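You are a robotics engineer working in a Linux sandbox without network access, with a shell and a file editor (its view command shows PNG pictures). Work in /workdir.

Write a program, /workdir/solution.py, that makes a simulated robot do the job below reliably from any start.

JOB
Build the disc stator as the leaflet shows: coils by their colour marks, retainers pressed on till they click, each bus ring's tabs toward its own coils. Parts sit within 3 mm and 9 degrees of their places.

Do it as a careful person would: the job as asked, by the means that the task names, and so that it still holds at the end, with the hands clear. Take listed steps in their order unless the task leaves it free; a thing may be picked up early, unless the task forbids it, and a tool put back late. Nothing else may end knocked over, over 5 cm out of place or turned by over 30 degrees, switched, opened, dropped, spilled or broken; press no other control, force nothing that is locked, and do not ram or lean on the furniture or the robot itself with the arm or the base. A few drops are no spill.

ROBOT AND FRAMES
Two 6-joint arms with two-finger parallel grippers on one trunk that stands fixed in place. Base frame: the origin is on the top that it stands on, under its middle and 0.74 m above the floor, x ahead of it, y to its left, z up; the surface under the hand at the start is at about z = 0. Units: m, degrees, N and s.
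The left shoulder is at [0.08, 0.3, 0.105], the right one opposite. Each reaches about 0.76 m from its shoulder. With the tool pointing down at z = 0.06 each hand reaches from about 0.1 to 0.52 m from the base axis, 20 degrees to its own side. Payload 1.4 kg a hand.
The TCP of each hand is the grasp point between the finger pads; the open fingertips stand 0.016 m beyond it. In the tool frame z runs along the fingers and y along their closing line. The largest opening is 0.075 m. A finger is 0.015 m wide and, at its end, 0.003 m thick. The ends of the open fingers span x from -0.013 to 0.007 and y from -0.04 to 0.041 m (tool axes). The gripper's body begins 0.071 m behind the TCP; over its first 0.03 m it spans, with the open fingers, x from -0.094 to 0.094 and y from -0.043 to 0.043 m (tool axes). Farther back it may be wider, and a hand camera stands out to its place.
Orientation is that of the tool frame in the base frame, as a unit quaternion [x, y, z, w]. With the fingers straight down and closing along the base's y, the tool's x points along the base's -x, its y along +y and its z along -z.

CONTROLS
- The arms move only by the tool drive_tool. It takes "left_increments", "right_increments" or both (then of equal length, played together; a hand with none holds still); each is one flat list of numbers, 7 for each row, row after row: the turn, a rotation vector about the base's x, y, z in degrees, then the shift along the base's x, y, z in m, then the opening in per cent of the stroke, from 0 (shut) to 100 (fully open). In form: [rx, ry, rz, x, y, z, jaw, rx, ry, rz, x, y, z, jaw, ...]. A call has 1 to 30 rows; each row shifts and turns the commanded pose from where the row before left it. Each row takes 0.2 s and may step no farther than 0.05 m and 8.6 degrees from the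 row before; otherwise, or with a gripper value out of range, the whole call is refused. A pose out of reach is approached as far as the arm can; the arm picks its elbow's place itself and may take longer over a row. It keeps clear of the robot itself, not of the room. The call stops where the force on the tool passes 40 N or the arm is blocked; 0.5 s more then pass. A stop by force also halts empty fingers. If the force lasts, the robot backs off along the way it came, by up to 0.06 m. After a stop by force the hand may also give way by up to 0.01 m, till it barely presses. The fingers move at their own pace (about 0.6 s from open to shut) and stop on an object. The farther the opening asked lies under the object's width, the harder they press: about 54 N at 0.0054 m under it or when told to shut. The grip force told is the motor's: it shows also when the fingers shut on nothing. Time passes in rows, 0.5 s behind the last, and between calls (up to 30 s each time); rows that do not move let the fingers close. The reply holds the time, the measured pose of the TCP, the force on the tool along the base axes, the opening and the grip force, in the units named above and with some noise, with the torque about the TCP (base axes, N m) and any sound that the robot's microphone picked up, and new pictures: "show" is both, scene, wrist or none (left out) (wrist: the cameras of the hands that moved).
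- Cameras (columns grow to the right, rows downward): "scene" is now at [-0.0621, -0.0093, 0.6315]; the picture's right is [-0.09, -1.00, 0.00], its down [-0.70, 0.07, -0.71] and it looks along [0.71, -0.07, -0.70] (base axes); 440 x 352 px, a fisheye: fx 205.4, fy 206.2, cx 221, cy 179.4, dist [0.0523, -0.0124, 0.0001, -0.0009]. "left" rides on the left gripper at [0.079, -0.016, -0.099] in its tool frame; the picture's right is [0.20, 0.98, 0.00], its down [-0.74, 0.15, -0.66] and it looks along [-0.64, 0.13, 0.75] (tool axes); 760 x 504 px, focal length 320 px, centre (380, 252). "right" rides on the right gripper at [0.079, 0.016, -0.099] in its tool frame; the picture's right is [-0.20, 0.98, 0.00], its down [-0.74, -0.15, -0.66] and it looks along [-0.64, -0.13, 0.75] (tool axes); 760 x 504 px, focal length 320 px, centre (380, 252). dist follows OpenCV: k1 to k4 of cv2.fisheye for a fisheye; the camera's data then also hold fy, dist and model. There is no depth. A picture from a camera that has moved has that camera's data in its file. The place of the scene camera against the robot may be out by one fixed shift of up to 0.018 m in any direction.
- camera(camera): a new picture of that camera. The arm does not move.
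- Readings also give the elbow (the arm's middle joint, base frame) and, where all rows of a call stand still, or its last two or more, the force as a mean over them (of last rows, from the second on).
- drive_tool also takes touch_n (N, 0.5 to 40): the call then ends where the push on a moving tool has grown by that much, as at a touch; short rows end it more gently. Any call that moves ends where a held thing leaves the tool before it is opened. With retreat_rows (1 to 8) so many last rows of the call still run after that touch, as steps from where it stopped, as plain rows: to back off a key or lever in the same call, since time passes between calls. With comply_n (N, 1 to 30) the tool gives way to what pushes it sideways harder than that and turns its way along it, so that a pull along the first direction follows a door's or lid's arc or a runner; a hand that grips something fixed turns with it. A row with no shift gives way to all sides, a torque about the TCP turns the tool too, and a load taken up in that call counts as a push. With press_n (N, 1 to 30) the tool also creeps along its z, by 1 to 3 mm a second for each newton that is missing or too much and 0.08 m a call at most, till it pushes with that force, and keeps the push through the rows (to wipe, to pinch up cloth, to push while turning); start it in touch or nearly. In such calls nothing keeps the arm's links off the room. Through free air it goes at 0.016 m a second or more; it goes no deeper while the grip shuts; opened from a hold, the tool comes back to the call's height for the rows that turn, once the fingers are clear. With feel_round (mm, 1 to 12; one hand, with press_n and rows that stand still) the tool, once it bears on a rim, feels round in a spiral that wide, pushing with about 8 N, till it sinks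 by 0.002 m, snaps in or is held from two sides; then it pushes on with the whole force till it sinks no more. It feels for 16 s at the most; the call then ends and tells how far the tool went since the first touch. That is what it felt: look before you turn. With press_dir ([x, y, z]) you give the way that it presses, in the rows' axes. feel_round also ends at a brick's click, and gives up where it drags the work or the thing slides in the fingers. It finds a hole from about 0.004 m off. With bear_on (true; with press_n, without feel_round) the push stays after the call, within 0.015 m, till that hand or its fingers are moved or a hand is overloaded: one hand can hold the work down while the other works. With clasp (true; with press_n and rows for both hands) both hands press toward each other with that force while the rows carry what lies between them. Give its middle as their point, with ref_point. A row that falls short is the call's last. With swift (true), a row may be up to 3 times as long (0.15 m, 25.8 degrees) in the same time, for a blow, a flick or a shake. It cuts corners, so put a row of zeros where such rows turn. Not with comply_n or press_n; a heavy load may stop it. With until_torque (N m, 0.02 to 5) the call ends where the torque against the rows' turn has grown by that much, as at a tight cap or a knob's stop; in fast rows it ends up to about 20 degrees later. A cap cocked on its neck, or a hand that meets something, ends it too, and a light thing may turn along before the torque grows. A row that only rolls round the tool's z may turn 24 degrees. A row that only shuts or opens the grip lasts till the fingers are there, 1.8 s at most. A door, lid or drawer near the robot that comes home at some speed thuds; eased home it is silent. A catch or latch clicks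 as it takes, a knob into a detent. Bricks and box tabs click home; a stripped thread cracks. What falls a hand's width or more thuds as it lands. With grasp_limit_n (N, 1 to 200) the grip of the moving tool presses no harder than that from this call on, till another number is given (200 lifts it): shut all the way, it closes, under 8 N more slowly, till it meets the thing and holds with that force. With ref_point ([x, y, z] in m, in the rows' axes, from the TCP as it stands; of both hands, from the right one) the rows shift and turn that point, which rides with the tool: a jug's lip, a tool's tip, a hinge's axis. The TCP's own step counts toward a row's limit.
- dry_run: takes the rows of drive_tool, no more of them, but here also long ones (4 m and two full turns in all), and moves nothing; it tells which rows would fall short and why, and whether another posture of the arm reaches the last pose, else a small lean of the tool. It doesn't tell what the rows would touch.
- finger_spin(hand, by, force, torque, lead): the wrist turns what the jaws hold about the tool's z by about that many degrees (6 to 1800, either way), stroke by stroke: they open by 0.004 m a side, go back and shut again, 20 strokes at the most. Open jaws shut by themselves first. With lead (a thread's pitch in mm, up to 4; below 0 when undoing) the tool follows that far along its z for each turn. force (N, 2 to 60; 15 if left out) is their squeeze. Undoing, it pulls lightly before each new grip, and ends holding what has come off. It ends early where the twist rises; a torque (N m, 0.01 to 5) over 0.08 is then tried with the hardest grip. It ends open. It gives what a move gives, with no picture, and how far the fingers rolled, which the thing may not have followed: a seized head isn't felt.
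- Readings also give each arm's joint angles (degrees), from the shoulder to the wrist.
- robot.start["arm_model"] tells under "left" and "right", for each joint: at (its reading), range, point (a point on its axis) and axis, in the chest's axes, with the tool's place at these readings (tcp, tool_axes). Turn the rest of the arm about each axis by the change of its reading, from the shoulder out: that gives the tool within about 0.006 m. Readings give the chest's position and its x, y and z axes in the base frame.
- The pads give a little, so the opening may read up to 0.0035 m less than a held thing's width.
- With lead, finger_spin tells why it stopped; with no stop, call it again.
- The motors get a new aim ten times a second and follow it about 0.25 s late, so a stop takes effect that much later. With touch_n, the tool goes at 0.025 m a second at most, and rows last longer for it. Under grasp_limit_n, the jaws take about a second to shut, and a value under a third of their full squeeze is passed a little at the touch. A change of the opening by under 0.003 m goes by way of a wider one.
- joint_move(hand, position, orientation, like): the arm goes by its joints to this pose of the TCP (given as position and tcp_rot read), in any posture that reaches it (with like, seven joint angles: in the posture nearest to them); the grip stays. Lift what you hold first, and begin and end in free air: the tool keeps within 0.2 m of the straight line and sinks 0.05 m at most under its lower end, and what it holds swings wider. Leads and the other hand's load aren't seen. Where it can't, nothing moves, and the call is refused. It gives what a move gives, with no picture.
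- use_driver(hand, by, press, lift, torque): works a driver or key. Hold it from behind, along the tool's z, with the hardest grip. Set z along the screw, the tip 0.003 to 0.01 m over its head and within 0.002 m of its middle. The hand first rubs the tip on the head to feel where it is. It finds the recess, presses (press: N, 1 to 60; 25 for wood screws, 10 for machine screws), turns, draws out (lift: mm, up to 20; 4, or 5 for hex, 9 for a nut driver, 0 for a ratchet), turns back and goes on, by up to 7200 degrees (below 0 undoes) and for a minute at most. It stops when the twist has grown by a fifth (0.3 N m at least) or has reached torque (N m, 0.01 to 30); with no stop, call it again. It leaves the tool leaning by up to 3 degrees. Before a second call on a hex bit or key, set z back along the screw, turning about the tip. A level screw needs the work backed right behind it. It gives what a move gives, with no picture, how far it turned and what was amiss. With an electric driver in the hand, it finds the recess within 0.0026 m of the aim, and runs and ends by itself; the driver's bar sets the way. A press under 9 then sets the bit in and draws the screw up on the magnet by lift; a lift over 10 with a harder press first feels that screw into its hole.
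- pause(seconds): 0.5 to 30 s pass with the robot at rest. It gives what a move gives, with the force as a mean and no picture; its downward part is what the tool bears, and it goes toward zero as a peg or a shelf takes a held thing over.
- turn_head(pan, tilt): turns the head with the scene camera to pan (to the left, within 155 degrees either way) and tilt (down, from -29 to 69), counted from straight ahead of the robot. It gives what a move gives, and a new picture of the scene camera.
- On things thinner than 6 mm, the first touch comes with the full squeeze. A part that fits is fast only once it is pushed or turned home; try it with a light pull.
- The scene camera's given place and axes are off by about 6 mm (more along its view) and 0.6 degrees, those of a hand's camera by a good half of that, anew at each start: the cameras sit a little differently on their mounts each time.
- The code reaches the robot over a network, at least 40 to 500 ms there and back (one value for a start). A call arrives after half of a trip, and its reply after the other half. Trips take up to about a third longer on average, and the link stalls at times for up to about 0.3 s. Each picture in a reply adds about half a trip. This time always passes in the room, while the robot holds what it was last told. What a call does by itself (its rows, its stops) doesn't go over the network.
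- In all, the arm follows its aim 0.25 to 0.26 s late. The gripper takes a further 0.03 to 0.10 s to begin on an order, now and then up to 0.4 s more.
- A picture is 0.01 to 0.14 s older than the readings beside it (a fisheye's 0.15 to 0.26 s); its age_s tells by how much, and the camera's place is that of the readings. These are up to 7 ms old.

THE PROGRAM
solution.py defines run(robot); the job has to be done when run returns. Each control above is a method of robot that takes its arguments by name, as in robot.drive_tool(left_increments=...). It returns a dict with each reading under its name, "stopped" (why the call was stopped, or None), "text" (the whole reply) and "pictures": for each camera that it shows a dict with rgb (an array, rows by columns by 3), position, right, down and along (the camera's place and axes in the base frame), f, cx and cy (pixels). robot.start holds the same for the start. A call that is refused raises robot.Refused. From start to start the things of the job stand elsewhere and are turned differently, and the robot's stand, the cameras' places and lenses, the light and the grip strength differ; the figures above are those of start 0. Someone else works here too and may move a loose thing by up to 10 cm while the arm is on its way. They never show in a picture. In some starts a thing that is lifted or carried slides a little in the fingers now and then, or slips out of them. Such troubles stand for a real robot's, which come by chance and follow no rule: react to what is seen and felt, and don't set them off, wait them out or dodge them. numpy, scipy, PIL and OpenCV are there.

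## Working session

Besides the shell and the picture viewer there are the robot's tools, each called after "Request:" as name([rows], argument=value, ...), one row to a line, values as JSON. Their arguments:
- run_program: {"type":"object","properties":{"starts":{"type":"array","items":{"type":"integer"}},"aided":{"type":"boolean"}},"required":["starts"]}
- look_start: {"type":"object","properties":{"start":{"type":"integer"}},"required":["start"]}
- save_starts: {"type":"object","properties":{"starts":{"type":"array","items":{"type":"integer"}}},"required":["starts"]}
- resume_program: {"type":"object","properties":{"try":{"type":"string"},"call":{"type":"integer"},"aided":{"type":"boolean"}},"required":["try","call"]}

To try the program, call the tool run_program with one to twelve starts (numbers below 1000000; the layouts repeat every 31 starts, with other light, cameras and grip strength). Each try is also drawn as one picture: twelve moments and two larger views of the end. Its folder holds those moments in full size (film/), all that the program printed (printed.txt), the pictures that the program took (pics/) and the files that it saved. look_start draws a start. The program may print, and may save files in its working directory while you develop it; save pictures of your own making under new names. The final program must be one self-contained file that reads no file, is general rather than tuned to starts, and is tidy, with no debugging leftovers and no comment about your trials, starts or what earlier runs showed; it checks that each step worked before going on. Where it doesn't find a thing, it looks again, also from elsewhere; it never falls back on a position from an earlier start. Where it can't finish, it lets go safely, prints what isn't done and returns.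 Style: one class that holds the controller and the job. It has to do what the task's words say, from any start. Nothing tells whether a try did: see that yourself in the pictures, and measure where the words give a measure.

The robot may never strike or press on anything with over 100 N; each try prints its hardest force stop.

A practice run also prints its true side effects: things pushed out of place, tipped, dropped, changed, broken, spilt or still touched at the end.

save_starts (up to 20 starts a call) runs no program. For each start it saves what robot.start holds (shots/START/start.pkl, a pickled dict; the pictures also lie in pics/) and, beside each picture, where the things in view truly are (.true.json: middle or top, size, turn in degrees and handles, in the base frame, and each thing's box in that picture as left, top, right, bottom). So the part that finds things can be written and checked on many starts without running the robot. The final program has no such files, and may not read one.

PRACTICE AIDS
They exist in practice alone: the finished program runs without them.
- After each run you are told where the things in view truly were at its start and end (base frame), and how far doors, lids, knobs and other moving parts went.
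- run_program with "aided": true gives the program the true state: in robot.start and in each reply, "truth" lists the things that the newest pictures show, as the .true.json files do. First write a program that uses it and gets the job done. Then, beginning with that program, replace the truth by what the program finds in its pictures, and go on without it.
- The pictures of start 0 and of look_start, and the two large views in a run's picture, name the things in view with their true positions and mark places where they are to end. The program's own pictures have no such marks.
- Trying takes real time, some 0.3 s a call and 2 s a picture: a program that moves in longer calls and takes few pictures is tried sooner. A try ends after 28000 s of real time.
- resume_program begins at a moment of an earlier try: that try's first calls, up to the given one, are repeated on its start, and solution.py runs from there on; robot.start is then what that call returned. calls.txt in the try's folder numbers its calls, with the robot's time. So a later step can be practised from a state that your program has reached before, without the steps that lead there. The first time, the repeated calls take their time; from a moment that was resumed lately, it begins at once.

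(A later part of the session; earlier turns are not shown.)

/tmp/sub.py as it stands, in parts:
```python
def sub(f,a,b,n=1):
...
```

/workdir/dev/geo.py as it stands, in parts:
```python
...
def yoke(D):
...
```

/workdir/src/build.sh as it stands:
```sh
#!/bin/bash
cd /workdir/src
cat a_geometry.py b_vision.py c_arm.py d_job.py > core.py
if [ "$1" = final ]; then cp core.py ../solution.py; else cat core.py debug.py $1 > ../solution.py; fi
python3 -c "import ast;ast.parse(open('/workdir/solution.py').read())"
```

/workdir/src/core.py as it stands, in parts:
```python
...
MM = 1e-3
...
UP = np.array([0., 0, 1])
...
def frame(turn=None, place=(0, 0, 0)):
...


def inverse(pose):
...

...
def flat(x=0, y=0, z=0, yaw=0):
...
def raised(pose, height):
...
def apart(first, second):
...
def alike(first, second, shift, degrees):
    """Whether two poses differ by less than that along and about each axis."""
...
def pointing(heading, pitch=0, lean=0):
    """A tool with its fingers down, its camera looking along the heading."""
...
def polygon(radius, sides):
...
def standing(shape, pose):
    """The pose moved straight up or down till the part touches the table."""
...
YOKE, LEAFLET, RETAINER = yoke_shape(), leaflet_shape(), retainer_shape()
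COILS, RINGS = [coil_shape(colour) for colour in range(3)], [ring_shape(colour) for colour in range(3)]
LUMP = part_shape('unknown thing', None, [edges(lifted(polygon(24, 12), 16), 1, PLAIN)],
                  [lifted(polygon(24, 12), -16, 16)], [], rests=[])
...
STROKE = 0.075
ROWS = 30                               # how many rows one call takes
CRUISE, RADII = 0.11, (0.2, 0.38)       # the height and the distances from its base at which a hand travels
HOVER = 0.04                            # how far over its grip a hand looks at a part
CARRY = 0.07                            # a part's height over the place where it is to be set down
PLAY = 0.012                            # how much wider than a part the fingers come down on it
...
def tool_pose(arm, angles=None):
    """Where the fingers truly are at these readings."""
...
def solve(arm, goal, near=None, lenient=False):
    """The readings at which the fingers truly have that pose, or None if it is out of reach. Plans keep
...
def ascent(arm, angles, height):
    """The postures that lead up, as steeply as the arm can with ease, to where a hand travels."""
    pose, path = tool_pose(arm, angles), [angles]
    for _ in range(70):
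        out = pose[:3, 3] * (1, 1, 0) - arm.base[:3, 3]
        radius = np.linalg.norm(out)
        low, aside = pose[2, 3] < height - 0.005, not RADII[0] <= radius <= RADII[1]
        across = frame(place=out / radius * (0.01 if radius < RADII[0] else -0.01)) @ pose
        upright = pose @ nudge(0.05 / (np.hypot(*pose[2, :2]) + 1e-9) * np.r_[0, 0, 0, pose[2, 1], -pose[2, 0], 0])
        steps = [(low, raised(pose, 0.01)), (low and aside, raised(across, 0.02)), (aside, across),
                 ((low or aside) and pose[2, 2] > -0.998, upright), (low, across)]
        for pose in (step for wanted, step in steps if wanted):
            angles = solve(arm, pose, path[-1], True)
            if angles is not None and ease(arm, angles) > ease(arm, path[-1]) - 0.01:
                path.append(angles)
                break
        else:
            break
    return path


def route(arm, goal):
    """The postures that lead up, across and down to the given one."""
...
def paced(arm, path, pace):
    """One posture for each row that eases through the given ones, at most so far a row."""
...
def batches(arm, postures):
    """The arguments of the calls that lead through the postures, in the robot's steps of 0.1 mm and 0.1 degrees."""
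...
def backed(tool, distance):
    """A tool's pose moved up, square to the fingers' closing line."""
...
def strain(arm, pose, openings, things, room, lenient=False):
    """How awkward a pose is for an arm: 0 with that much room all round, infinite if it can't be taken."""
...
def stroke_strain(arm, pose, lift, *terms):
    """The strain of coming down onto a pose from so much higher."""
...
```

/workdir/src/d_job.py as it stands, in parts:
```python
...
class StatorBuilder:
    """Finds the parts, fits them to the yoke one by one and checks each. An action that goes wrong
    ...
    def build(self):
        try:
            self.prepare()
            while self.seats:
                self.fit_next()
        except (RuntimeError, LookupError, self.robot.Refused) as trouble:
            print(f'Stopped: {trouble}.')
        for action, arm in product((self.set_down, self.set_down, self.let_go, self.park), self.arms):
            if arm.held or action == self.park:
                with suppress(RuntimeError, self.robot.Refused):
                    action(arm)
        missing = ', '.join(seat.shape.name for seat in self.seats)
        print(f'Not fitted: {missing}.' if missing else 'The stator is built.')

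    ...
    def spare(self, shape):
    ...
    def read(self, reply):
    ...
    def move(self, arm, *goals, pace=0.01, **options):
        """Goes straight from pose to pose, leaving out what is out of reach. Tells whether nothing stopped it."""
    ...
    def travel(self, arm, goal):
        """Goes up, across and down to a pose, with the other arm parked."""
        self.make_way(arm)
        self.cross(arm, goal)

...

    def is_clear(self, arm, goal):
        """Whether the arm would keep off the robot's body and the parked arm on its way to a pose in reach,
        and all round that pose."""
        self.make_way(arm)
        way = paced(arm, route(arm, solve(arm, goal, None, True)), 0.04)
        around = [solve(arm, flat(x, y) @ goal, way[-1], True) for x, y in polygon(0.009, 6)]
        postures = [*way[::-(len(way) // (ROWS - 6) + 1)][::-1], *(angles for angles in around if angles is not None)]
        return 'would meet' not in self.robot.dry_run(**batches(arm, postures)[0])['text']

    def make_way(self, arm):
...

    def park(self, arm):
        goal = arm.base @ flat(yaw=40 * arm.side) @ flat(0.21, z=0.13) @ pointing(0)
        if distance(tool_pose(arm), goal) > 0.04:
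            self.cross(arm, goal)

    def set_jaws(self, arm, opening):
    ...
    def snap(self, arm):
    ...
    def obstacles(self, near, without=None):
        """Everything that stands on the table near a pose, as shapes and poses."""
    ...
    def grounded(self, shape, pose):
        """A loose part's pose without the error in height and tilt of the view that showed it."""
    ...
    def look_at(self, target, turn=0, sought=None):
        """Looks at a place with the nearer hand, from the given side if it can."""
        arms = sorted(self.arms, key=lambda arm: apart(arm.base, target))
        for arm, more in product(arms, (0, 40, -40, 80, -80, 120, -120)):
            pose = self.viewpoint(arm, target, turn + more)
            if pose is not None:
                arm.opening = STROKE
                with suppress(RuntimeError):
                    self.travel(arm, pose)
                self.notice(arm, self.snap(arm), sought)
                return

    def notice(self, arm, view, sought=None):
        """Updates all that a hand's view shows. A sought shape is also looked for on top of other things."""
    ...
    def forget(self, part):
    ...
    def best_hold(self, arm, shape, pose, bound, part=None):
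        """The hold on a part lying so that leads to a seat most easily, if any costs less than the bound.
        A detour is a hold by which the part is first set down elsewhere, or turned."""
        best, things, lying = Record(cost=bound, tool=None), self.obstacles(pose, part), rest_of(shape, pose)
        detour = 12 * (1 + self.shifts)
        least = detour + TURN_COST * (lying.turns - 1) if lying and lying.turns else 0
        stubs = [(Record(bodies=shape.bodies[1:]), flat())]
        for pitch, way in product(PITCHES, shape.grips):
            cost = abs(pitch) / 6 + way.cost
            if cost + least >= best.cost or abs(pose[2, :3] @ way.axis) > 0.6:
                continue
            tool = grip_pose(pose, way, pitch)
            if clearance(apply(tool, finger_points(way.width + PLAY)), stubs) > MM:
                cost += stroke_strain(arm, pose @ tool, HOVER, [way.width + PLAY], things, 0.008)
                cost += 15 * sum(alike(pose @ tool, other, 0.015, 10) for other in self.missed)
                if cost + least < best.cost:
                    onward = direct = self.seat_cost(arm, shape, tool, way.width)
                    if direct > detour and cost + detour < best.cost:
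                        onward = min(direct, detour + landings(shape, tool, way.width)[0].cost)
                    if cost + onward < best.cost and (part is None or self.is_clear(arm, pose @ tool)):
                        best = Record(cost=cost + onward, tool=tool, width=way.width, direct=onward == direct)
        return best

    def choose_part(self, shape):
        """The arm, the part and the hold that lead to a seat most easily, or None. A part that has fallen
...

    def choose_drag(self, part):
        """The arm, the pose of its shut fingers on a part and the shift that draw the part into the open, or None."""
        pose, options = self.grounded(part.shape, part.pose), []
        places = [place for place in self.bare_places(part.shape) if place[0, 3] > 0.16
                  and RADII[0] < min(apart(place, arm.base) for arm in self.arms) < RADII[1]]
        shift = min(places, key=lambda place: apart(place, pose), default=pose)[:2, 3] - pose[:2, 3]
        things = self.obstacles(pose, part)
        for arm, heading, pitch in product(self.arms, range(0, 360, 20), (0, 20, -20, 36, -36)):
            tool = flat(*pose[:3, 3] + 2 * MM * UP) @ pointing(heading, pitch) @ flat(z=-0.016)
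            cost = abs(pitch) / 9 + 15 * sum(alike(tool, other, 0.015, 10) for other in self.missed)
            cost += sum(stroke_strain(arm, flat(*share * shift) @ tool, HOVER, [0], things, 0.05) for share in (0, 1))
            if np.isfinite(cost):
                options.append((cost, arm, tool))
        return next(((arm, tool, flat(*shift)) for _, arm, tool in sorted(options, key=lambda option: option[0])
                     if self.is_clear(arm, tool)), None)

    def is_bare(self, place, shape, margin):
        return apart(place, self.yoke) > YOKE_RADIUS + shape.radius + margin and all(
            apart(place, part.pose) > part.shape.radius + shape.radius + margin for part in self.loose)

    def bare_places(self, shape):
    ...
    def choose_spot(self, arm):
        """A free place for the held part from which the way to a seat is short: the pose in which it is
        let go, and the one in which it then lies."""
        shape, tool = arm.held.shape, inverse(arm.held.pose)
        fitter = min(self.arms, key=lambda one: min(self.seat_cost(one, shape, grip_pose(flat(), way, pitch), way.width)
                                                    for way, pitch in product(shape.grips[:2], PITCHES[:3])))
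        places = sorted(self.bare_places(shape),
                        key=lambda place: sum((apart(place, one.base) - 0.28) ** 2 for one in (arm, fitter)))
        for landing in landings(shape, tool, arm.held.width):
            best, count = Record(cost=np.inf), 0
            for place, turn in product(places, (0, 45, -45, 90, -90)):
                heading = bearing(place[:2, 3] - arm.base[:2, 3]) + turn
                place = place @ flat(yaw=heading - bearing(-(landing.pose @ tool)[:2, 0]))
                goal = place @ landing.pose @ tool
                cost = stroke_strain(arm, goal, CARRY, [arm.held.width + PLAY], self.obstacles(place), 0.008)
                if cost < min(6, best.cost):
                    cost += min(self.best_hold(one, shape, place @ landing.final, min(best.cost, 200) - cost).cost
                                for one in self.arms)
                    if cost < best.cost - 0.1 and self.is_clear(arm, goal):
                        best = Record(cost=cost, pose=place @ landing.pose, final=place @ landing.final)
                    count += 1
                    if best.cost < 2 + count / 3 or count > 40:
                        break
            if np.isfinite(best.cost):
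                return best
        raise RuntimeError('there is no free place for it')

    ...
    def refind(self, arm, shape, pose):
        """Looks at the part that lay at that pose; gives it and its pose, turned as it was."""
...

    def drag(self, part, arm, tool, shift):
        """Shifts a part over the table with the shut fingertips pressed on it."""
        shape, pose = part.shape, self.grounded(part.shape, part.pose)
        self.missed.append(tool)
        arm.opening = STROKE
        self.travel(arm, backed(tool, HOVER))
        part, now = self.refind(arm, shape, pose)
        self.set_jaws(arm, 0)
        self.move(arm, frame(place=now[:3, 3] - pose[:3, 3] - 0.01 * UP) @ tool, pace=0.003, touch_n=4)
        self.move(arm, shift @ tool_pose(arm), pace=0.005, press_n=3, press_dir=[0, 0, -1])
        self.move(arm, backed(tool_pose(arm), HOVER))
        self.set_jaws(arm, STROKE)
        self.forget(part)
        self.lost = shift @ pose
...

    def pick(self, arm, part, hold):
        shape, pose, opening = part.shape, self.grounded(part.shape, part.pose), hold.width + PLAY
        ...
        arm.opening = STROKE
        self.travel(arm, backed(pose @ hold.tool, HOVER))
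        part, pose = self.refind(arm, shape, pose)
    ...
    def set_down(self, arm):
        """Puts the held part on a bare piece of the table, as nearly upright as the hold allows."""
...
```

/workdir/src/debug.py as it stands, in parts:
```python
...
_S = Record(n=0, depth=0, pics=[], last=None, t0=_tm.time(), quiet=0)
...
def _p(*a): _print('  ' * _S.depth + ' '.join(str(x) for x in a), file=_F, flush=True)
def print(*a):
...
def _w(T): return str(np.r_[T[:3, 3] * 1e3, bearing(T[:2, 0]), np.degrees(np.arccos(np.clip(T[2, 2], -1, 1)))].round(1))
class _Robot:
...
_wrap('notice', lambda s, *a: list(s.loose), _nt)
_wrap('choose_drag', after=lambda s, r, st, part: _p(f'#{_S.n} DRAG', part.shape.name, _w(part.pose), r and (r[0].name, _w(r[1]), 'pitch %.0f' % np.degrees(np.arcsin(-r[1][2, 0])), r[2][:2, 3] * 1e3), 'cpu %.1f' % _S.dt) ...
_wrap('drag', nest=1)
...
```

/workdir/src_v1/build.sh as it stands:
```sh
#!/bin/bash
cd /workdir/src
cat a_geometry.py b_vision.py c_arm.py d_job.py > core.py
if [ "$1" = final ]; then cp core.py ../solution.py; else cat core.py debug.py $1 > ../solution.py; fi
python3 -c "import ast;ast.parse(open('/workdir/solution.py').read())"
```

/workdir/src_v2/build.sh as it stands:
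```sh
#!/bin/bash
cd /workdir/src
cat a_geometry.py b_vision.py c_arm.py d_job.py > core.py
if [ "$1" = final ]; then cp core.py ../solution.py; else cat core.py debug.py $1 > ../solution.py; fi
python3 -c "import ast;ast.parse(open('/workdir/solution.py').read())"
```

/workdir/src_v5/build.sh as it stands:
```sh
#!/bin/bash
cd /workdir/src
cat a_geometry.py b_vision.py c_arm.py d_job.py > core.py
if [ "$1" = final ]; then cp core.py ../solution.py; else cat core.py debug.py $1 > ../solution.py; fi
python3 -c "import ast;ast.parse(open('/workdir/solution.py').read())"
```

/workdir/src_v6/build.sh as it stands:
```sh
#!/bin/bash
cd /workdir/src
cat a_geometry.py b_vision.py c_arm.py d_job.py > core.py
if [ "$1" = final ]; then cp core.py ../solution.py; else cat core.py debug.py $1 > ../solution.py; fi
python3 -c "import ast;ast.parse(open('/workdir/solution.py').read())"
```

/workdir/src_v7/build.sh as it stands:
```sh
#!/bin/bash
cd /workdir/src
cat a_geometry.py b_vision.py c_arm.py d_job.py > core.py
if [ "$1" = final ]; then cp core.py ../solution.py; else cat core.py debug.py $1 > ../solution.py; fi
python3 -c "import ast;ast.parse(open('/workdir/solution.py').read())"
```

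```bash
cd /workdir; cat > /tmp/e2.py <<'E'
exec(open('/tmp/sub.py').read())
sub('c_arm.py', '''    """The postures that lead up, as steeply as the arm can with ease, to where a hand travels."""''',
'''    """The postures that lead up to where a hand travels, as steeply as the arm can with ease and clear of
    its own shoulder."""''')
sub('c_arm.py', '''        steps = [(low, raised(pose, 0.01)), (low and aside, raised(across, 0.02)), (aside, across),
                 ((low or aside) and pose[2, 2] > -0.998, upright), (low, across)]''',
'''        steps = [(low and radius < 0.15, raised(across, 0.005)), (low, raised(pose, 0.01)),
                 (low and aside, raised(across, 0.02)), (aside, across),
                 ((low or aside) and pose[2, 2] > -0.998, upright), (low, across)]''')
s = open('/workdir/src/d_job.py').read()
a, b = s.index('    def is_clear(self'), s.index('    def park(self')
s = s[:a] + '''    def is_clear(self, arm, *goals):
        """Whether the arm would keep off the robot's body and the parked arm on its way through poses in
        reach, and all round them."""
        self.get_ready(arm)
        way = paced(arm, route(arm, solve(arm, goals[0], None, True)), 0.04)
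        around = [solve(arm, flat(x, y) @ goal, way[-1], True) for goal in goals for x, y in polygon(0.008, 4)]
        around = [angles + arm.bias / 2 for angles in around if angles is not None]
        postures = [*way[::-(len(way) // (ROWS - len(around)) + 1)][::-1], *around]
        return 'would meet' not in self.robot.dry_run(**batches(arm, postures)[0])['text']

    def get_ready(self, arm):
        """Parks the other arm, and has empty fingers open with the next move."""
        if not arm.held:
            arm.opening = STROKE
        for other in self.arms:
            if other is not arm:
                self.park(other)

''' + s[b:]
open('/workdir/src/d_job.py', 'w').write(s)
sub('d_job.py', 'self.make_way(arm)', 'self.get_ready(arm)')
sub('d_job.py', '''                arm.opening = STROKE
                with suppress''', '''                with suppress''')
sub('d_job.py', '''        arm.opening = STROKE
        self.travel(arm, backed(pose @ hold.tool, HOVER))''', '''        self.travel(arm, backed(pose @ hold.tool, HOVER))''')
sub('d_job.py', '''                    if cost + onward < best.cost and (part is None or self.is_clear(arm, pose @ tool)):
''', '''                    goals = backed(pose @ tool, HOVER), pose @ tool
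                    if cost + onward < best.cost and (part is None or self.is_clear(arm, *goals)):
''')
sub('d_job.py', "self.is_clear(arm, goal):", "self.is_clear(arm, backed(goal, CARRY), goal):")
s = open('/workdir/src/d_job.py').read()
a, b = s.index('    def choose_drag(self'), s.index('    def is_bare(self')
s = s[:a] + '''    def choose_drag(self, part):
        """The arm that draws a part into the open, with the poses of its shut fingers before it touches the
        part, on the part and at the end; or None."""
        pose, options = self.grounded(part.shape, part.pose), []
        places = [place for place in self.bare_places(part.shape) if place[0, 3] > 0.16
                  and RADII[0] < min(apart(place, arm.base) for arm in self.arms) < RADII[1]]
        shift = (min(places, key=lambda place: apart(place, pose), default=self.yoke) - pose)[:3, 3] * (1, 1, 0)
        spot = pose[:3, 3] + 0.35 * part.shape.radius * shift / np.linalg.norm(shift) + 2 * MM * UP
        things = self.obstacles(pose, part) + self.obstacles(frame(place=spot + shift), part)
        for arm, heading, pitch in product(self.arms, range(0, 360, 15), (0, 20, -20, -30, 36, -40)):
            tool = flat(*spot) @ pointing(heading, pitch) @ flat(z=-0.016)
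            goals = tool @ flat(z=-0.06), tool, frame(place=shift) @ tool
            cost = abs(pitch) / 9 + 15 * sum(alike(tool, other, 0.015, 10) for other in self.missed)
            cost += sum(strain(arm, goal, [opening], things, 0.05) for goal, opening in zip(goals, (STROKE, 0, 0)))
            if np.isfinite(cost):
                options.append((cost, arm, goals))
        options.sort(key=lambda option: option[0])
        return next(((arm, *goals) for _, arm, goals in options if self.is_clear(arm, *goals)), None)

''' + s[b:]
a, b = s.index('    def drag(self'), s.index('    def pick(self')
s = s[:a] + '''    def drag(self, part, arm, above, start, end):
        """Shifts a part over the table with the shut fingertips pressed on it."""
        shape, pose = part.shape, self.grounded(part.shape, part.pose)
        self.missed.append(start)
        self.travel(arm, above)
        part, now = self.refind(arm, shape, pose)
        start, shift = frame(place=(now - pose)[:3, 3]) @ start, end @ inverse(start)
        self.set_jaws(arm, 0)
        self.move(arm, raised(start, pose[2, 3] + 0.01), raised(start, -0.01), pace=0.003, touch_n=4)
        self.move(arm, shift @ tool_pose(arm), pace=0.005, press_n=3, press_dir=[0, 0, -1])
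        self.move(arm, backed(tool_pose(arm), HOVER))
        self.set_jaws(arm, STROKE)
        self.forget(part)
        self.lost = shift @ pose
        self.notice(arm, self.snap(arm))

''' + s[b:]
open('/workdir/src/d_job.py', 'w').write(s)
sub('debug.py', "r and (r[0].name, _w(r[1]), 'pitch %.0f' % np.degrees(np.arcsin(-r[1][2, 0])), r[2][:2, 3] * 1e3)", "r and (r[0].name, _w(r[2]), 'pitch %.0f' % np.degrees(np.arcsin(-r[2][2, 0])), r[3][:2, 3] * 1e3)")
E
python3 /tmp/e2.py; cat > src/exp_j.py <<'E'

def run(robot):
    job = StatorBuilder(_Robot(robot))
    for arm in job.arms: job.park(arm)
    rng = np.random.default_rng(int(abs(job.arms[0].angles[1]) * 1e6))
    job.yoke, job.leaflet = flat(0.32, 0.1, yaw=-90), flat(0.55, 0.1)
    _S.quiet = 1
    for n in range(60):
        k = rng.integers(3); centre = [job.arms[0].base, job.arms[1].base, flat()][k]
        r, b = rng.uniform(0.06, 0.15), rng.uniform(-100, 100)
        shape = [COILS[0], RETAINER, RINGS[0], RINGS[0]][rng.integers(4)]
        pose = standing(shape, centre @ flat(yaw=b) @ flat(r, yaw=rng.uniform(0, 360)))
        part = Record(shape=shape, pose=pose, view=None); job.loose = [part]; job.seat_costs = {}
        for arm in job.arms: arm.bias = np.radians(rng.normal(size=6) * [.6, .6, 1, 2.5, 2, 2])
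        n0 = _S.n; t = _tm.process_time()
        c = job.choose_part(shape); d = job.choose_drag(part)
        _p('RESULT', ['left', 'right', 'column'][k], shape.name.replace(' ', '_'), '%.0f %.0f' % (r * 1e3, b), 'hold', c and c[0].name + '%.0f' % c[2].cost, 'drag', d and d[0].name + '%.0f' % np.degrees(np.arcsin(-d[2][2, 0])), _S.n - n0, '%.1f' % (_tm.process_time() - t))
E
cd src; ./build.sh exp_j.py; awk 'length>120' core.py; grep -n "is_clear\|make_way" d_job.py
```

```text
151:    def is_clear(self, arm, *goals):
317:            if strain(arm, pose, [STROKE], self.obstacles(pose), 0.012) < 2 and self.is_clear(arm, pose):
472:                    if cost + onward < best.cost and (part is None or self.is_clear(arm, *goals)):
510:        return next(((arm, *goals) for _, arm, goals in options if self.is_clear(arm, *goals)), None)
538:                    if cost < best.cost - 0.1 and self.is_clear(arm, backed(goal, CARRY), goal):
```

Request:
run_program(starts=[0,1,2,3], aided=true)

```text
start 0: the program ran to its end; ended at 167 s after 330 calls; force stops 0; side effects: none; picture: runs/036_start0/film.png
truly, at the start (base frame, m): red coil middle [0.279, 0.255, 0.016], turned -112.0 degrees; blue coil middle [0.295, 0.453, 0.016], turned -147.0 degrees; blue coil middle [0.404, 0.217, 0.016], turned -14.0 degrees; red coil middle [0.487, 0.355, 0.016], turned -97.0 degrees; yellow coil middle [0.399, 0.371, 0.016], turned -2.0 degrees; red bus ring middle [0.536, -0.26, 0.004], turned 101.0 degrees; yellow bus ring middle [0.337, -0.374, 0.004], turned 71.0 degrees; blue bus ring middle [0.193, -0.174, 0.004], turned -128.0 degrees; coil retainer middle [0.187, 0.02, 0.006], turned 146.0 degrees; coil retainer middle [0.394, -0.1, 0.006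], turned -157.0 degrees; coil retainer middle [0.26, -0.099, 0.006], turned 152.0 degrees; coil retainer middle [0.383, -0.152, 0.006], turned -175.0 degrees; coil retainer middle [0.491, -0.116, 0.006], turned -172.0 degrees; coil retainer middle [0.312, -0.204, 0.006], turned -123.0 degrees; stator yoke middle [0.32, 0.08, 0.034], turned -90.0 degrees; leaflet middle [0.648, 0.08, 0.133], turned -86.0 degrees
truly, at the end (base frame, m): red coil middle [0.279, 0.255, 0.016], turned -112.0 degrees; yellow coil middle [0.148, 0.343, 0.016], turned 110.0 degrees; blue coil middle [0.295, 0.453, 0.016], turned -147.0 degrees; blue coil middle [0.404, 0.217, 0.016], turned -14.0 degrees; red coil middle [0.487, 0.355, 0.016], turned -97.0 degrees; yellow coil middle [0.399, 0.371, 0.016], turned -2.0 degrees; red bus ring middle [0.536, -0.26, 0.004], turned 101.0 degrees; yellow bus ring middle [0.337, -0.374, 0.004], turned 71.0 degrees; blue bus ring middle [0.193, -0.174, 0.004], turned -128.0 degrees; coil retainer middle [0.187, 0.02, 0.006], turned 146.0 degrees; coil retainer middle [0.394, -0.1, 0.006], turned -157.0 degrees; coil retainer middle [0.26, -0.099, 0.006], turned 152.0 degrees; coil retainer middle [0.383, -0.152, 0.006], turned -175.0 degrees; coil retainer middle [0.312, -0.204, 0.006], turned -123.0 degrees; stator yoke middle [0.32, 0.08, 0.034], turned -90.0 degrees

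start 1: the program ran to its end; ended at 200 s after 353 calls; force stops 0; side effects: none; picture: runs/036_start1/film.png
truly, at the start (base frame, m): red coil middle [0.224, 0.243, 0.016], turned 8.0 degrees; yellow coil middle [0.302, 0.325, 0.016], turned 178.0 degrees; blue coil middle [0.373, 0.343, 0.016], turned 87.0 degrees; blue coil middle [0.403, 0.248, 0.016], turned -39.0 degrees; red coil middle [0.558, 0.39, 0.016], turned -25.0 degrees; yellow coil middle [0.414, 0.439, 0.016], turned -110.0 degrees; red bus ring middle [0.429, -0.221, 0.004], turned 72.0 degrees; yellow bus ring middle [0.295, -0.336, 0.004], turned 30.0 degrees; blue bus ring middle [0.221, -0.226, 0.004], turned -7.0 degrees; coil retainer middle [0.196, -0.064, 0.006], turned -165.0 degrees; coil retainer middle [0.255, -0.094, 0.006], turned -76.0 degrees; coil retainer middle [0.366, -0.053, 0.006], turned 152.0 degrees; coil retainer middle [0.437, -0.066, 0.006], turned 166.0 degrees; coil retainer middle [0.33, -0.124, 0.006], turned 126.0 degrees; coil retainer middle [0.487, -0.064, 0.006], turned -92.0 degrees; stator yoke middle [0.32, 0.08, 0.034], turned -90.0 degrees
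truly, at the end (base frame, m): red coil middle [0.224, 0.243, 0.016], turned 8.0 degrees; yellow coil middle [0.302, 0.325, 0.016], turned 178.0 degrees; blue coil middle [0.373, 0.343, 0.016], turned 87.0 degrees; blue coil middle [0.403, 0.248, 0.016], turned -39.0 degrees; red coil middle [0.558, 0.39, 0.016], turned -25.0 degrees; yellow coil middle [0.414, 0.439, 0.016], turned -110.0 degrees; red bus ring middle [0.429, -0.221, 0.004], turned 72.0 degrees; yellow bus ring middle [0.295, -0.336, 0.004], turned 30.0 degrees; blue bus ring middle [0.221, -0.226, 0.004], turned -7.0 degrees; coil retainer middle [0.196, -0.064, 0.006], turned -165.0 degrees; coil retainer middle [0.255, -0.094, 0.006], turned -76.0 degrees; coil retainer middle [0.366, -0.053, 0.006], turned 152.0 degrees; coil retainer middle [0.437, -0.066, 0.006], turned 166.0 degrees; coil retainer middle [0.33, -0.124, 0.006], turned 126.0 degrees; coil retainer middle [0.487, -0.064, 0.006], turned -92.0 degrees; stator yoke middle [0.32, 0.08, 0.034], turned -90.0 degrees

start 2: the program ran to its end; ended at 200 s after 506 calls; force stops 0; side effects: none; picture: runs/036_start2/film.png
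truly, at the start (base frame, m): red coil middle [0.209, 0.225, 0.016], turned 170.0 degrees; yellow coil middle [0.176, 0.377, 0.016], turned 111.0 degrees; blue coil middle [0.446, 0.257, 0.016], turned -175.0 degrees; red coil middle [0.37, 0.395, 0.016], turned 55.0 degrees; yellow coil middle [0.42, 0.476, 0.016], turned 112.0 degrees; red bus ring middle [0.368, -0.269, 0.004], turned 150.0 degrees; yellow bus ring middle [0.286, -0.351, 0.004], turned 84.0 degrees; blue bus ring middle [0.13, -0.204, 0.004], turned 60.0 degrees; coil retainer middle [0.199, -0.105, 0.006], turned -12.0 degrees; coil retainer middle [0.19, -0.02, 0.006], turned 30.0 degrees; coil retainer middle [0.313, -0.062, 0.006], turned 171.0 degrees; coil retainer middle [0.224, -0.232, 0.006], turned -108.0 degrees; coil retainer middle [0.32, -0.119, 0.006], turned -33.0 degrees; coil retainer middle [0.375, -0.187, 0.006], turned 155.0 degrees; stator yoke middle [0.32, 0.08, 0.034], turned -90.0 degrees; leaflet middle [0.634, 0.094, 0.133], turned -83.0 degrees
truly, at the end (base frame, m): red coil middle [0.209, 0.225, 0.016], turned 170.0 degrees; yellow coil middle [0.176, 0.377, 0.016], turned 111.0 degrees; blue coil middle [0.209, 0.486, 0.016], turned -139.0 degrees; blue coil middle [0.446, 0.257, 0.016], turned -175.0 degrees; red coil middle [0.37, 0.395, 0.016], turned 55.0 degrees; yellow coil middle [0.42, 0.476, 0.016], turned 112.0 degrees; red bus ring middle [0.368, -0.269, 0.004], turned 150.0 degrees; yellow bus ring middle [0.286, -0.351, 0.004], turned 84.0 degrees; blue bus ring middle [0.13, -0.204, 0.004], turned 60.0 degrees; coil retainer middle [0.199, -0.105, 0.006], turned -12.0 degrees; coil retainer middle [0.19, -0.02, 0.006], turned 30.0 degrees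; coil retainer middle [0.313, -0.062, 0.006], turned 171.0 degrees; coil retainer middle [0.224, -0.232, 0.006], turned -108.0 degrees; coil retainer middle [0.32, -0.119, 0.006], turned -33.0 degrees; coil retainer middle [0.375, -0.187, 0.006], turned 155.0 degrees; stator yoke middle [0.32, 0.08, 0.034], turned -90.0 degrees

start 3: the program ran to its end; ended at 380 s after 485 calls; force stops 0; side effects: none; picture: runs/036_start3/film.png
truly, at the start (base frame, m): red coil middle [0.313, 0.279, 0.016], turned 73.0 degrees; yellow coil middle [0.324, 0.415, 0.016], turned -52.0 degrees; blue coil middle [0.469, 0.191, 0.016], turned 92.0 degrees; red coil middle [0.446, 0.397, 0.016], turned 50.0 degrees; yellow coil middle [0.507, 0.471, 0.016], turned -116.0 degrees; red bus ring middle [0.394, -0.226, 0.004], turned -136.0 degrees; yellow bus ring middle [0.263, -0.39, 0.004], turned -26.0 degrees; blue bus ring middle [0.175, -0.23, 0.004], turned 97.0 degrees; coil retainer middle [0.18, -0.025, 0.006], turned 5.0 degrees; coil retainer middle [0.208, -0.14, 0.006], turned 127.0 degrees; coil retainer middle [0.249, -0.013, 0.006], turned -167.0 degrees; coil retainer middle [0.34, -0.07, 0.006], turned -123.0 degrees; coil retainer middle [0.396, -0.048, 0.006], turned 176.0 degrees; coil retainer middle [0.367, -0.152, 0.006], turned 95.0 degrees; stator yoke middle [0.32, 0.13, 0.034], turned -90.0 degrees; leaflet middle [0.645, 0.195, 0.133], turned -89.0 degrees
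truly, at the end (base frame, m): red coil middle [0.313, 0.279, 0.016], turned 73.0 degrees; yellow coil middle [0.324, 0.415, 0.016], turned -52.0 degrees; blue coil middle [0.231, 0.468, 0.016], turned -71.0 degrees; blue coil middle [0.469, 0.191, 0.016], turned 92.0 degrees; red coil middle [0.446, 0.397, 0.016], turned 50.0 degrees; yellow coil middle [0.507, 0.471, 0.016], turned -116.0 degrees; red bus ring middle [0.394, -0.226, 0.004], turned -136.0 degrees; yellow bus ring middle [0.263, -0.39, 0.004], turned -26.0 degrees; blue bus ring middle [0.175, -0.23, 0.004], turned 97.0 degrees; coil retainer middle [0.18, -0.025, 0.006], turned 5.0 degrees; coil retainer middle [0.208, -0.14, 0.006], turned 127.0 degrees; coil retainer middle [0.249, -0.013, 0.006], turned -167.0 degrees; coil retainer middle [0.34, -0.07, 0.006], turned -123.0 degrees; coil retainer middle [0.396, -0.048, 0.006], turned 176.0 degrees; coil retainer middle [0.367, -0.152, 0.006], turned 95.0 degrees; stator yoke middle [0.32, 0.13, 0.034], turned -90.0 degrees
```

```bash
cd /workdir; cat runs/036_*/dbg.txt | grep RESULT > /tmp/res.txt; wc -l /tmp/res.txt; python3 - <<'E'
import collections
R=[l.split() for l in open('/tmp/res.txt')]
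for which in (('left','right'),('column',)):
    for lo in range(60,150,15):
        X=[r for r in R if r[1] in which and lo<=int(r[3])<lo+15]
        print(which,lo,len(X),'hold',sum(r[6]!='None' for r in X),'drag',sum(r[8]!='None' for r in X),'either',sum(r[6]!='None' or r[8]!='None' for r in X))
for r in sorted(R,key=lambda r:-int(r[3])):
    if r[6]==r[8]=='None': print(' '.join(r[1:]))
print(max(float(r[-1]) for r in R),max(int(r[-2]) for r in R))
E
```

```text
240 /tmp/res.txt
('left', 'right') 60 21 hold 0 drag 6 either 6
('left', 'right') 75 26 hold 3 drag 15 either 15
('left', 'right') 90 25 hold 10 drag 22 either 22
('left', 'right') 105 25 hold 21 drag 24 either 24
('left', 'right') 120 27 hold 22 drag 27 either 27
('left', 'right') 135 33 hold 31 drag 33 either 33
('column',) 60 11 hold 5 drag 0 either 5
('column',) 75 15 hold 8 drag 9 either 9
('column',) 90 11 hold 10 drag 10 either 11
('column',) 105 17 hold 16 drag 17 either 17
('column',) 120 14 hold 14 drag 14 either 14
('column',) 135 15 hold 14 drag 14 either 14
column retainer 149 87 hold None drag None 66 4.7
left retainer 107 -91 hold None drag None 23 2.7
left red_bus_ring 96 71 hold None drag None 26 1.6
right red_bus_ring 91 75 hold None drag None 12 1.9
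left red_bus_ring 90 -71 hold None drag None 6 2.2
column red_bus_ring 89 -74 hold None drag None 3 1.6
right red_coil 88 92 hold None drag None 14 2.1
right red_bus_ring 86 -96 hold None drag None 1 1.0
column red_bus_ring 85 70 hold None drag None 2 1.6
left red_bus_ring 82 -74 hold None drag None 3 1.8
left red_bus_ring 82 43 hold None drag None 10 1.2
column red_coil 81 79 hold None drag None 1 1.6
left red_coil 81 -71 hold None drag None 4 2.0
left retainer 81 94 hold None drag None 7 1.5
left red_bus_ring 79 76 hold None drag None 5 1.0
left red_bus_ring 79 23 hold None drag None 7 1.2
right red_bus_ring 76 -61 hold None drag None 2 1.0
column retainer 76 74 hold None drag None 2 1.9
column red_coil 76 -87 hold None drag None 1 2.0
right red_bus_ring 76 -79 hold None drag None 0 1.3
left red_bus_ring 75 56 hold None drag None 4 0.8
column red_bus_ring 75 -81 hold None drag None 0 2.0
right red_bus_ring 73 53 hold None drag None 3 1.6
left red_bus_ring 71 97 hold None drag None 0 0.7
right retainer 71 -54 hold None drag None 6 1.6
right red_bus_ring 70 -58 hold None drag None 0 1.0
left red_bus_ring 69 85 hold None drag None 1 0.8
column red_bus_ring 69 -76 hold None drag None 0 1.4
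left red_bus_ring 69 35 hold None drag None 1 1.1
column red_bus_ring 69 -55 hold None drag None 0 1.7
right red_bus_ring 68 79 hold None drag None 1 1.8
left red_coil 68 -35 hold None drag None 4 1.7
column red_bus_ring 67 -7 hold None drag None 0 1.6
column red_bus_ring 67 -2 hold None drag None 0 1.9
right red_bus_ring 66 30 hold None drag None 0 1.3
right retainer 65 49 hold None drag None 3 1.8
right red_coil 64 -51 hold None drag None 1 1.3
column red_bus_ring 63 85 hold None drag None 0 1.7
left red_bus_ring 63 -35 hold None drag None 0 1.4
right red_bus_ring 62 90 hold None drag None 0 1.6
left red_coil 62 29 hold None drag None 0 1.0
left red_coil 62 -56 hold None drag None 1 1.7
column red_coil 62 36 hold None drag None 0 1.7
4.7 66
```

```bash
cd /workdir; cat > src/exp_i.py <<'E'

_prepare = StatorBuilder.prepare
def _corner(self):
    _prepare(self)
    rng = np.random.default_rng(int(abs(self.yoke[0, 3]) * 1e6))
    count = 0
    for n in range(60):
        if count >= 4: break
        arm = self.arms[n % 2]; b = rng.uniform(-85, 85)
        start = arm.base @ flat(yaw=b) @ flat(0.175); r = rng.uniform(0.085, 0.115); end = arm.base @ flat(yaw=b) @ flat(r)
        parts = [p for p in self.loose if p.shape is not LUMP and 0.16 < apart(p.pose, arm.base) < 0.45 and p.pose[2, 2] > 0.9]
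        if not parts: continue
        parts = [p for p in parts if p.shape is not RETAINER or rng.random() < 0.3] or parts
        part = parts[rng.integers(len(parts))]; shape = part.shape
        if not all(self.is_bare(p, shape, 0.0) for p in (start, end)): continue
        tool = flat(*start[:2, 3], shape.half + 2 * MM) @ pointing(b, -38) @ flat(z=-0.016)
        goals = tool @ flat(z=-0.06), tool, flat(*(end - start)[:2, 3]) @ tool
        if any(solve(arm, g) is None for g in goals) or not self.is_clear(arm, *goals): continue
        try:
            self.missed, self.seat_costs = [], {}
            self.seat_cost = lambda *a: 0
            try: hold = self.best_hold(arm, shape, self.grounded(shape, part.pose), 20, part)
            finally: del self.seat_cost
            if hold.tool is None: continue
            for turn in rng.permutation(np.arange(0, 360, 20)):
                place = standing(shape, start @ flat(yaw=turn))
                if stroke_strain(arm, place @ hold.tool, CARRY, [hold.width + PLAY], self.obstacles(place, part), 0.008) < 6 and self.is_clear(arm, backed(place @ hold.tool, CARRY), place @ hold.tool): break
            else: continue
            self.pick(arm, part, hold)
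            self.choose_spot = lambda arm: Record(pose=place, final=place)
            self.is_bare = lambda *a: True
            try: self.set_down(arm)
            finally: del self.choose_spot, self.is_bare
            part = min(self.spare(shape), key=lambda p: apart(p.pose, start))
            pose = self.grounded(shape, part.pose)
            if apart(pose, start) > 0.01: continue
            _p('PUSH', shape.name, _w(pose), '->', _w(end), 'r', r)
            self.drag(part, arm, *goals); count += 1
        except RuntimeError as e:
            _p('ERR', e)
            for arm in self.arms:
                if arm.held:
                    with suppress(RuntimeError): self.set_down(arm)
    self.lost = None
    _p('CORNERED', *['\n    ' + p.shape.name + _w(p.pose) + ' r %.0f' % (1e3 * min(apart(p.pose, x.base) for x in self.arms)) for p in self.loose])
StatorBuilder.prepare = _corner
E
cd src; ./build.sh exp_i.py; cat > ../dev/sumrun.py <<'E'
import sys, glob, re
for d in sorted(glob.glob(f'/workdir/runs/{sys.argv[1]}_*'), key=lambda d: int(d.split('start')[1])):
    t = open(d + '/dbg.txt').read()
    pa = [re.sub(r'Planning afresh for a ', '', l) for l in t.split('\n') if 'Planning' in l]
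    print(d.split('/')[-1], 'BUILT' if 'stator is built' in t else 'FAIL', 'drags', len(re.findall(r'DRAG.*\(', t)), 'body', t.count("blocked (hand on") + t.count('near the robot'), 'meet', len(re.findall(r'\} F .*would meet', t)), pa[:12])
E
```

```text
(no output)
```

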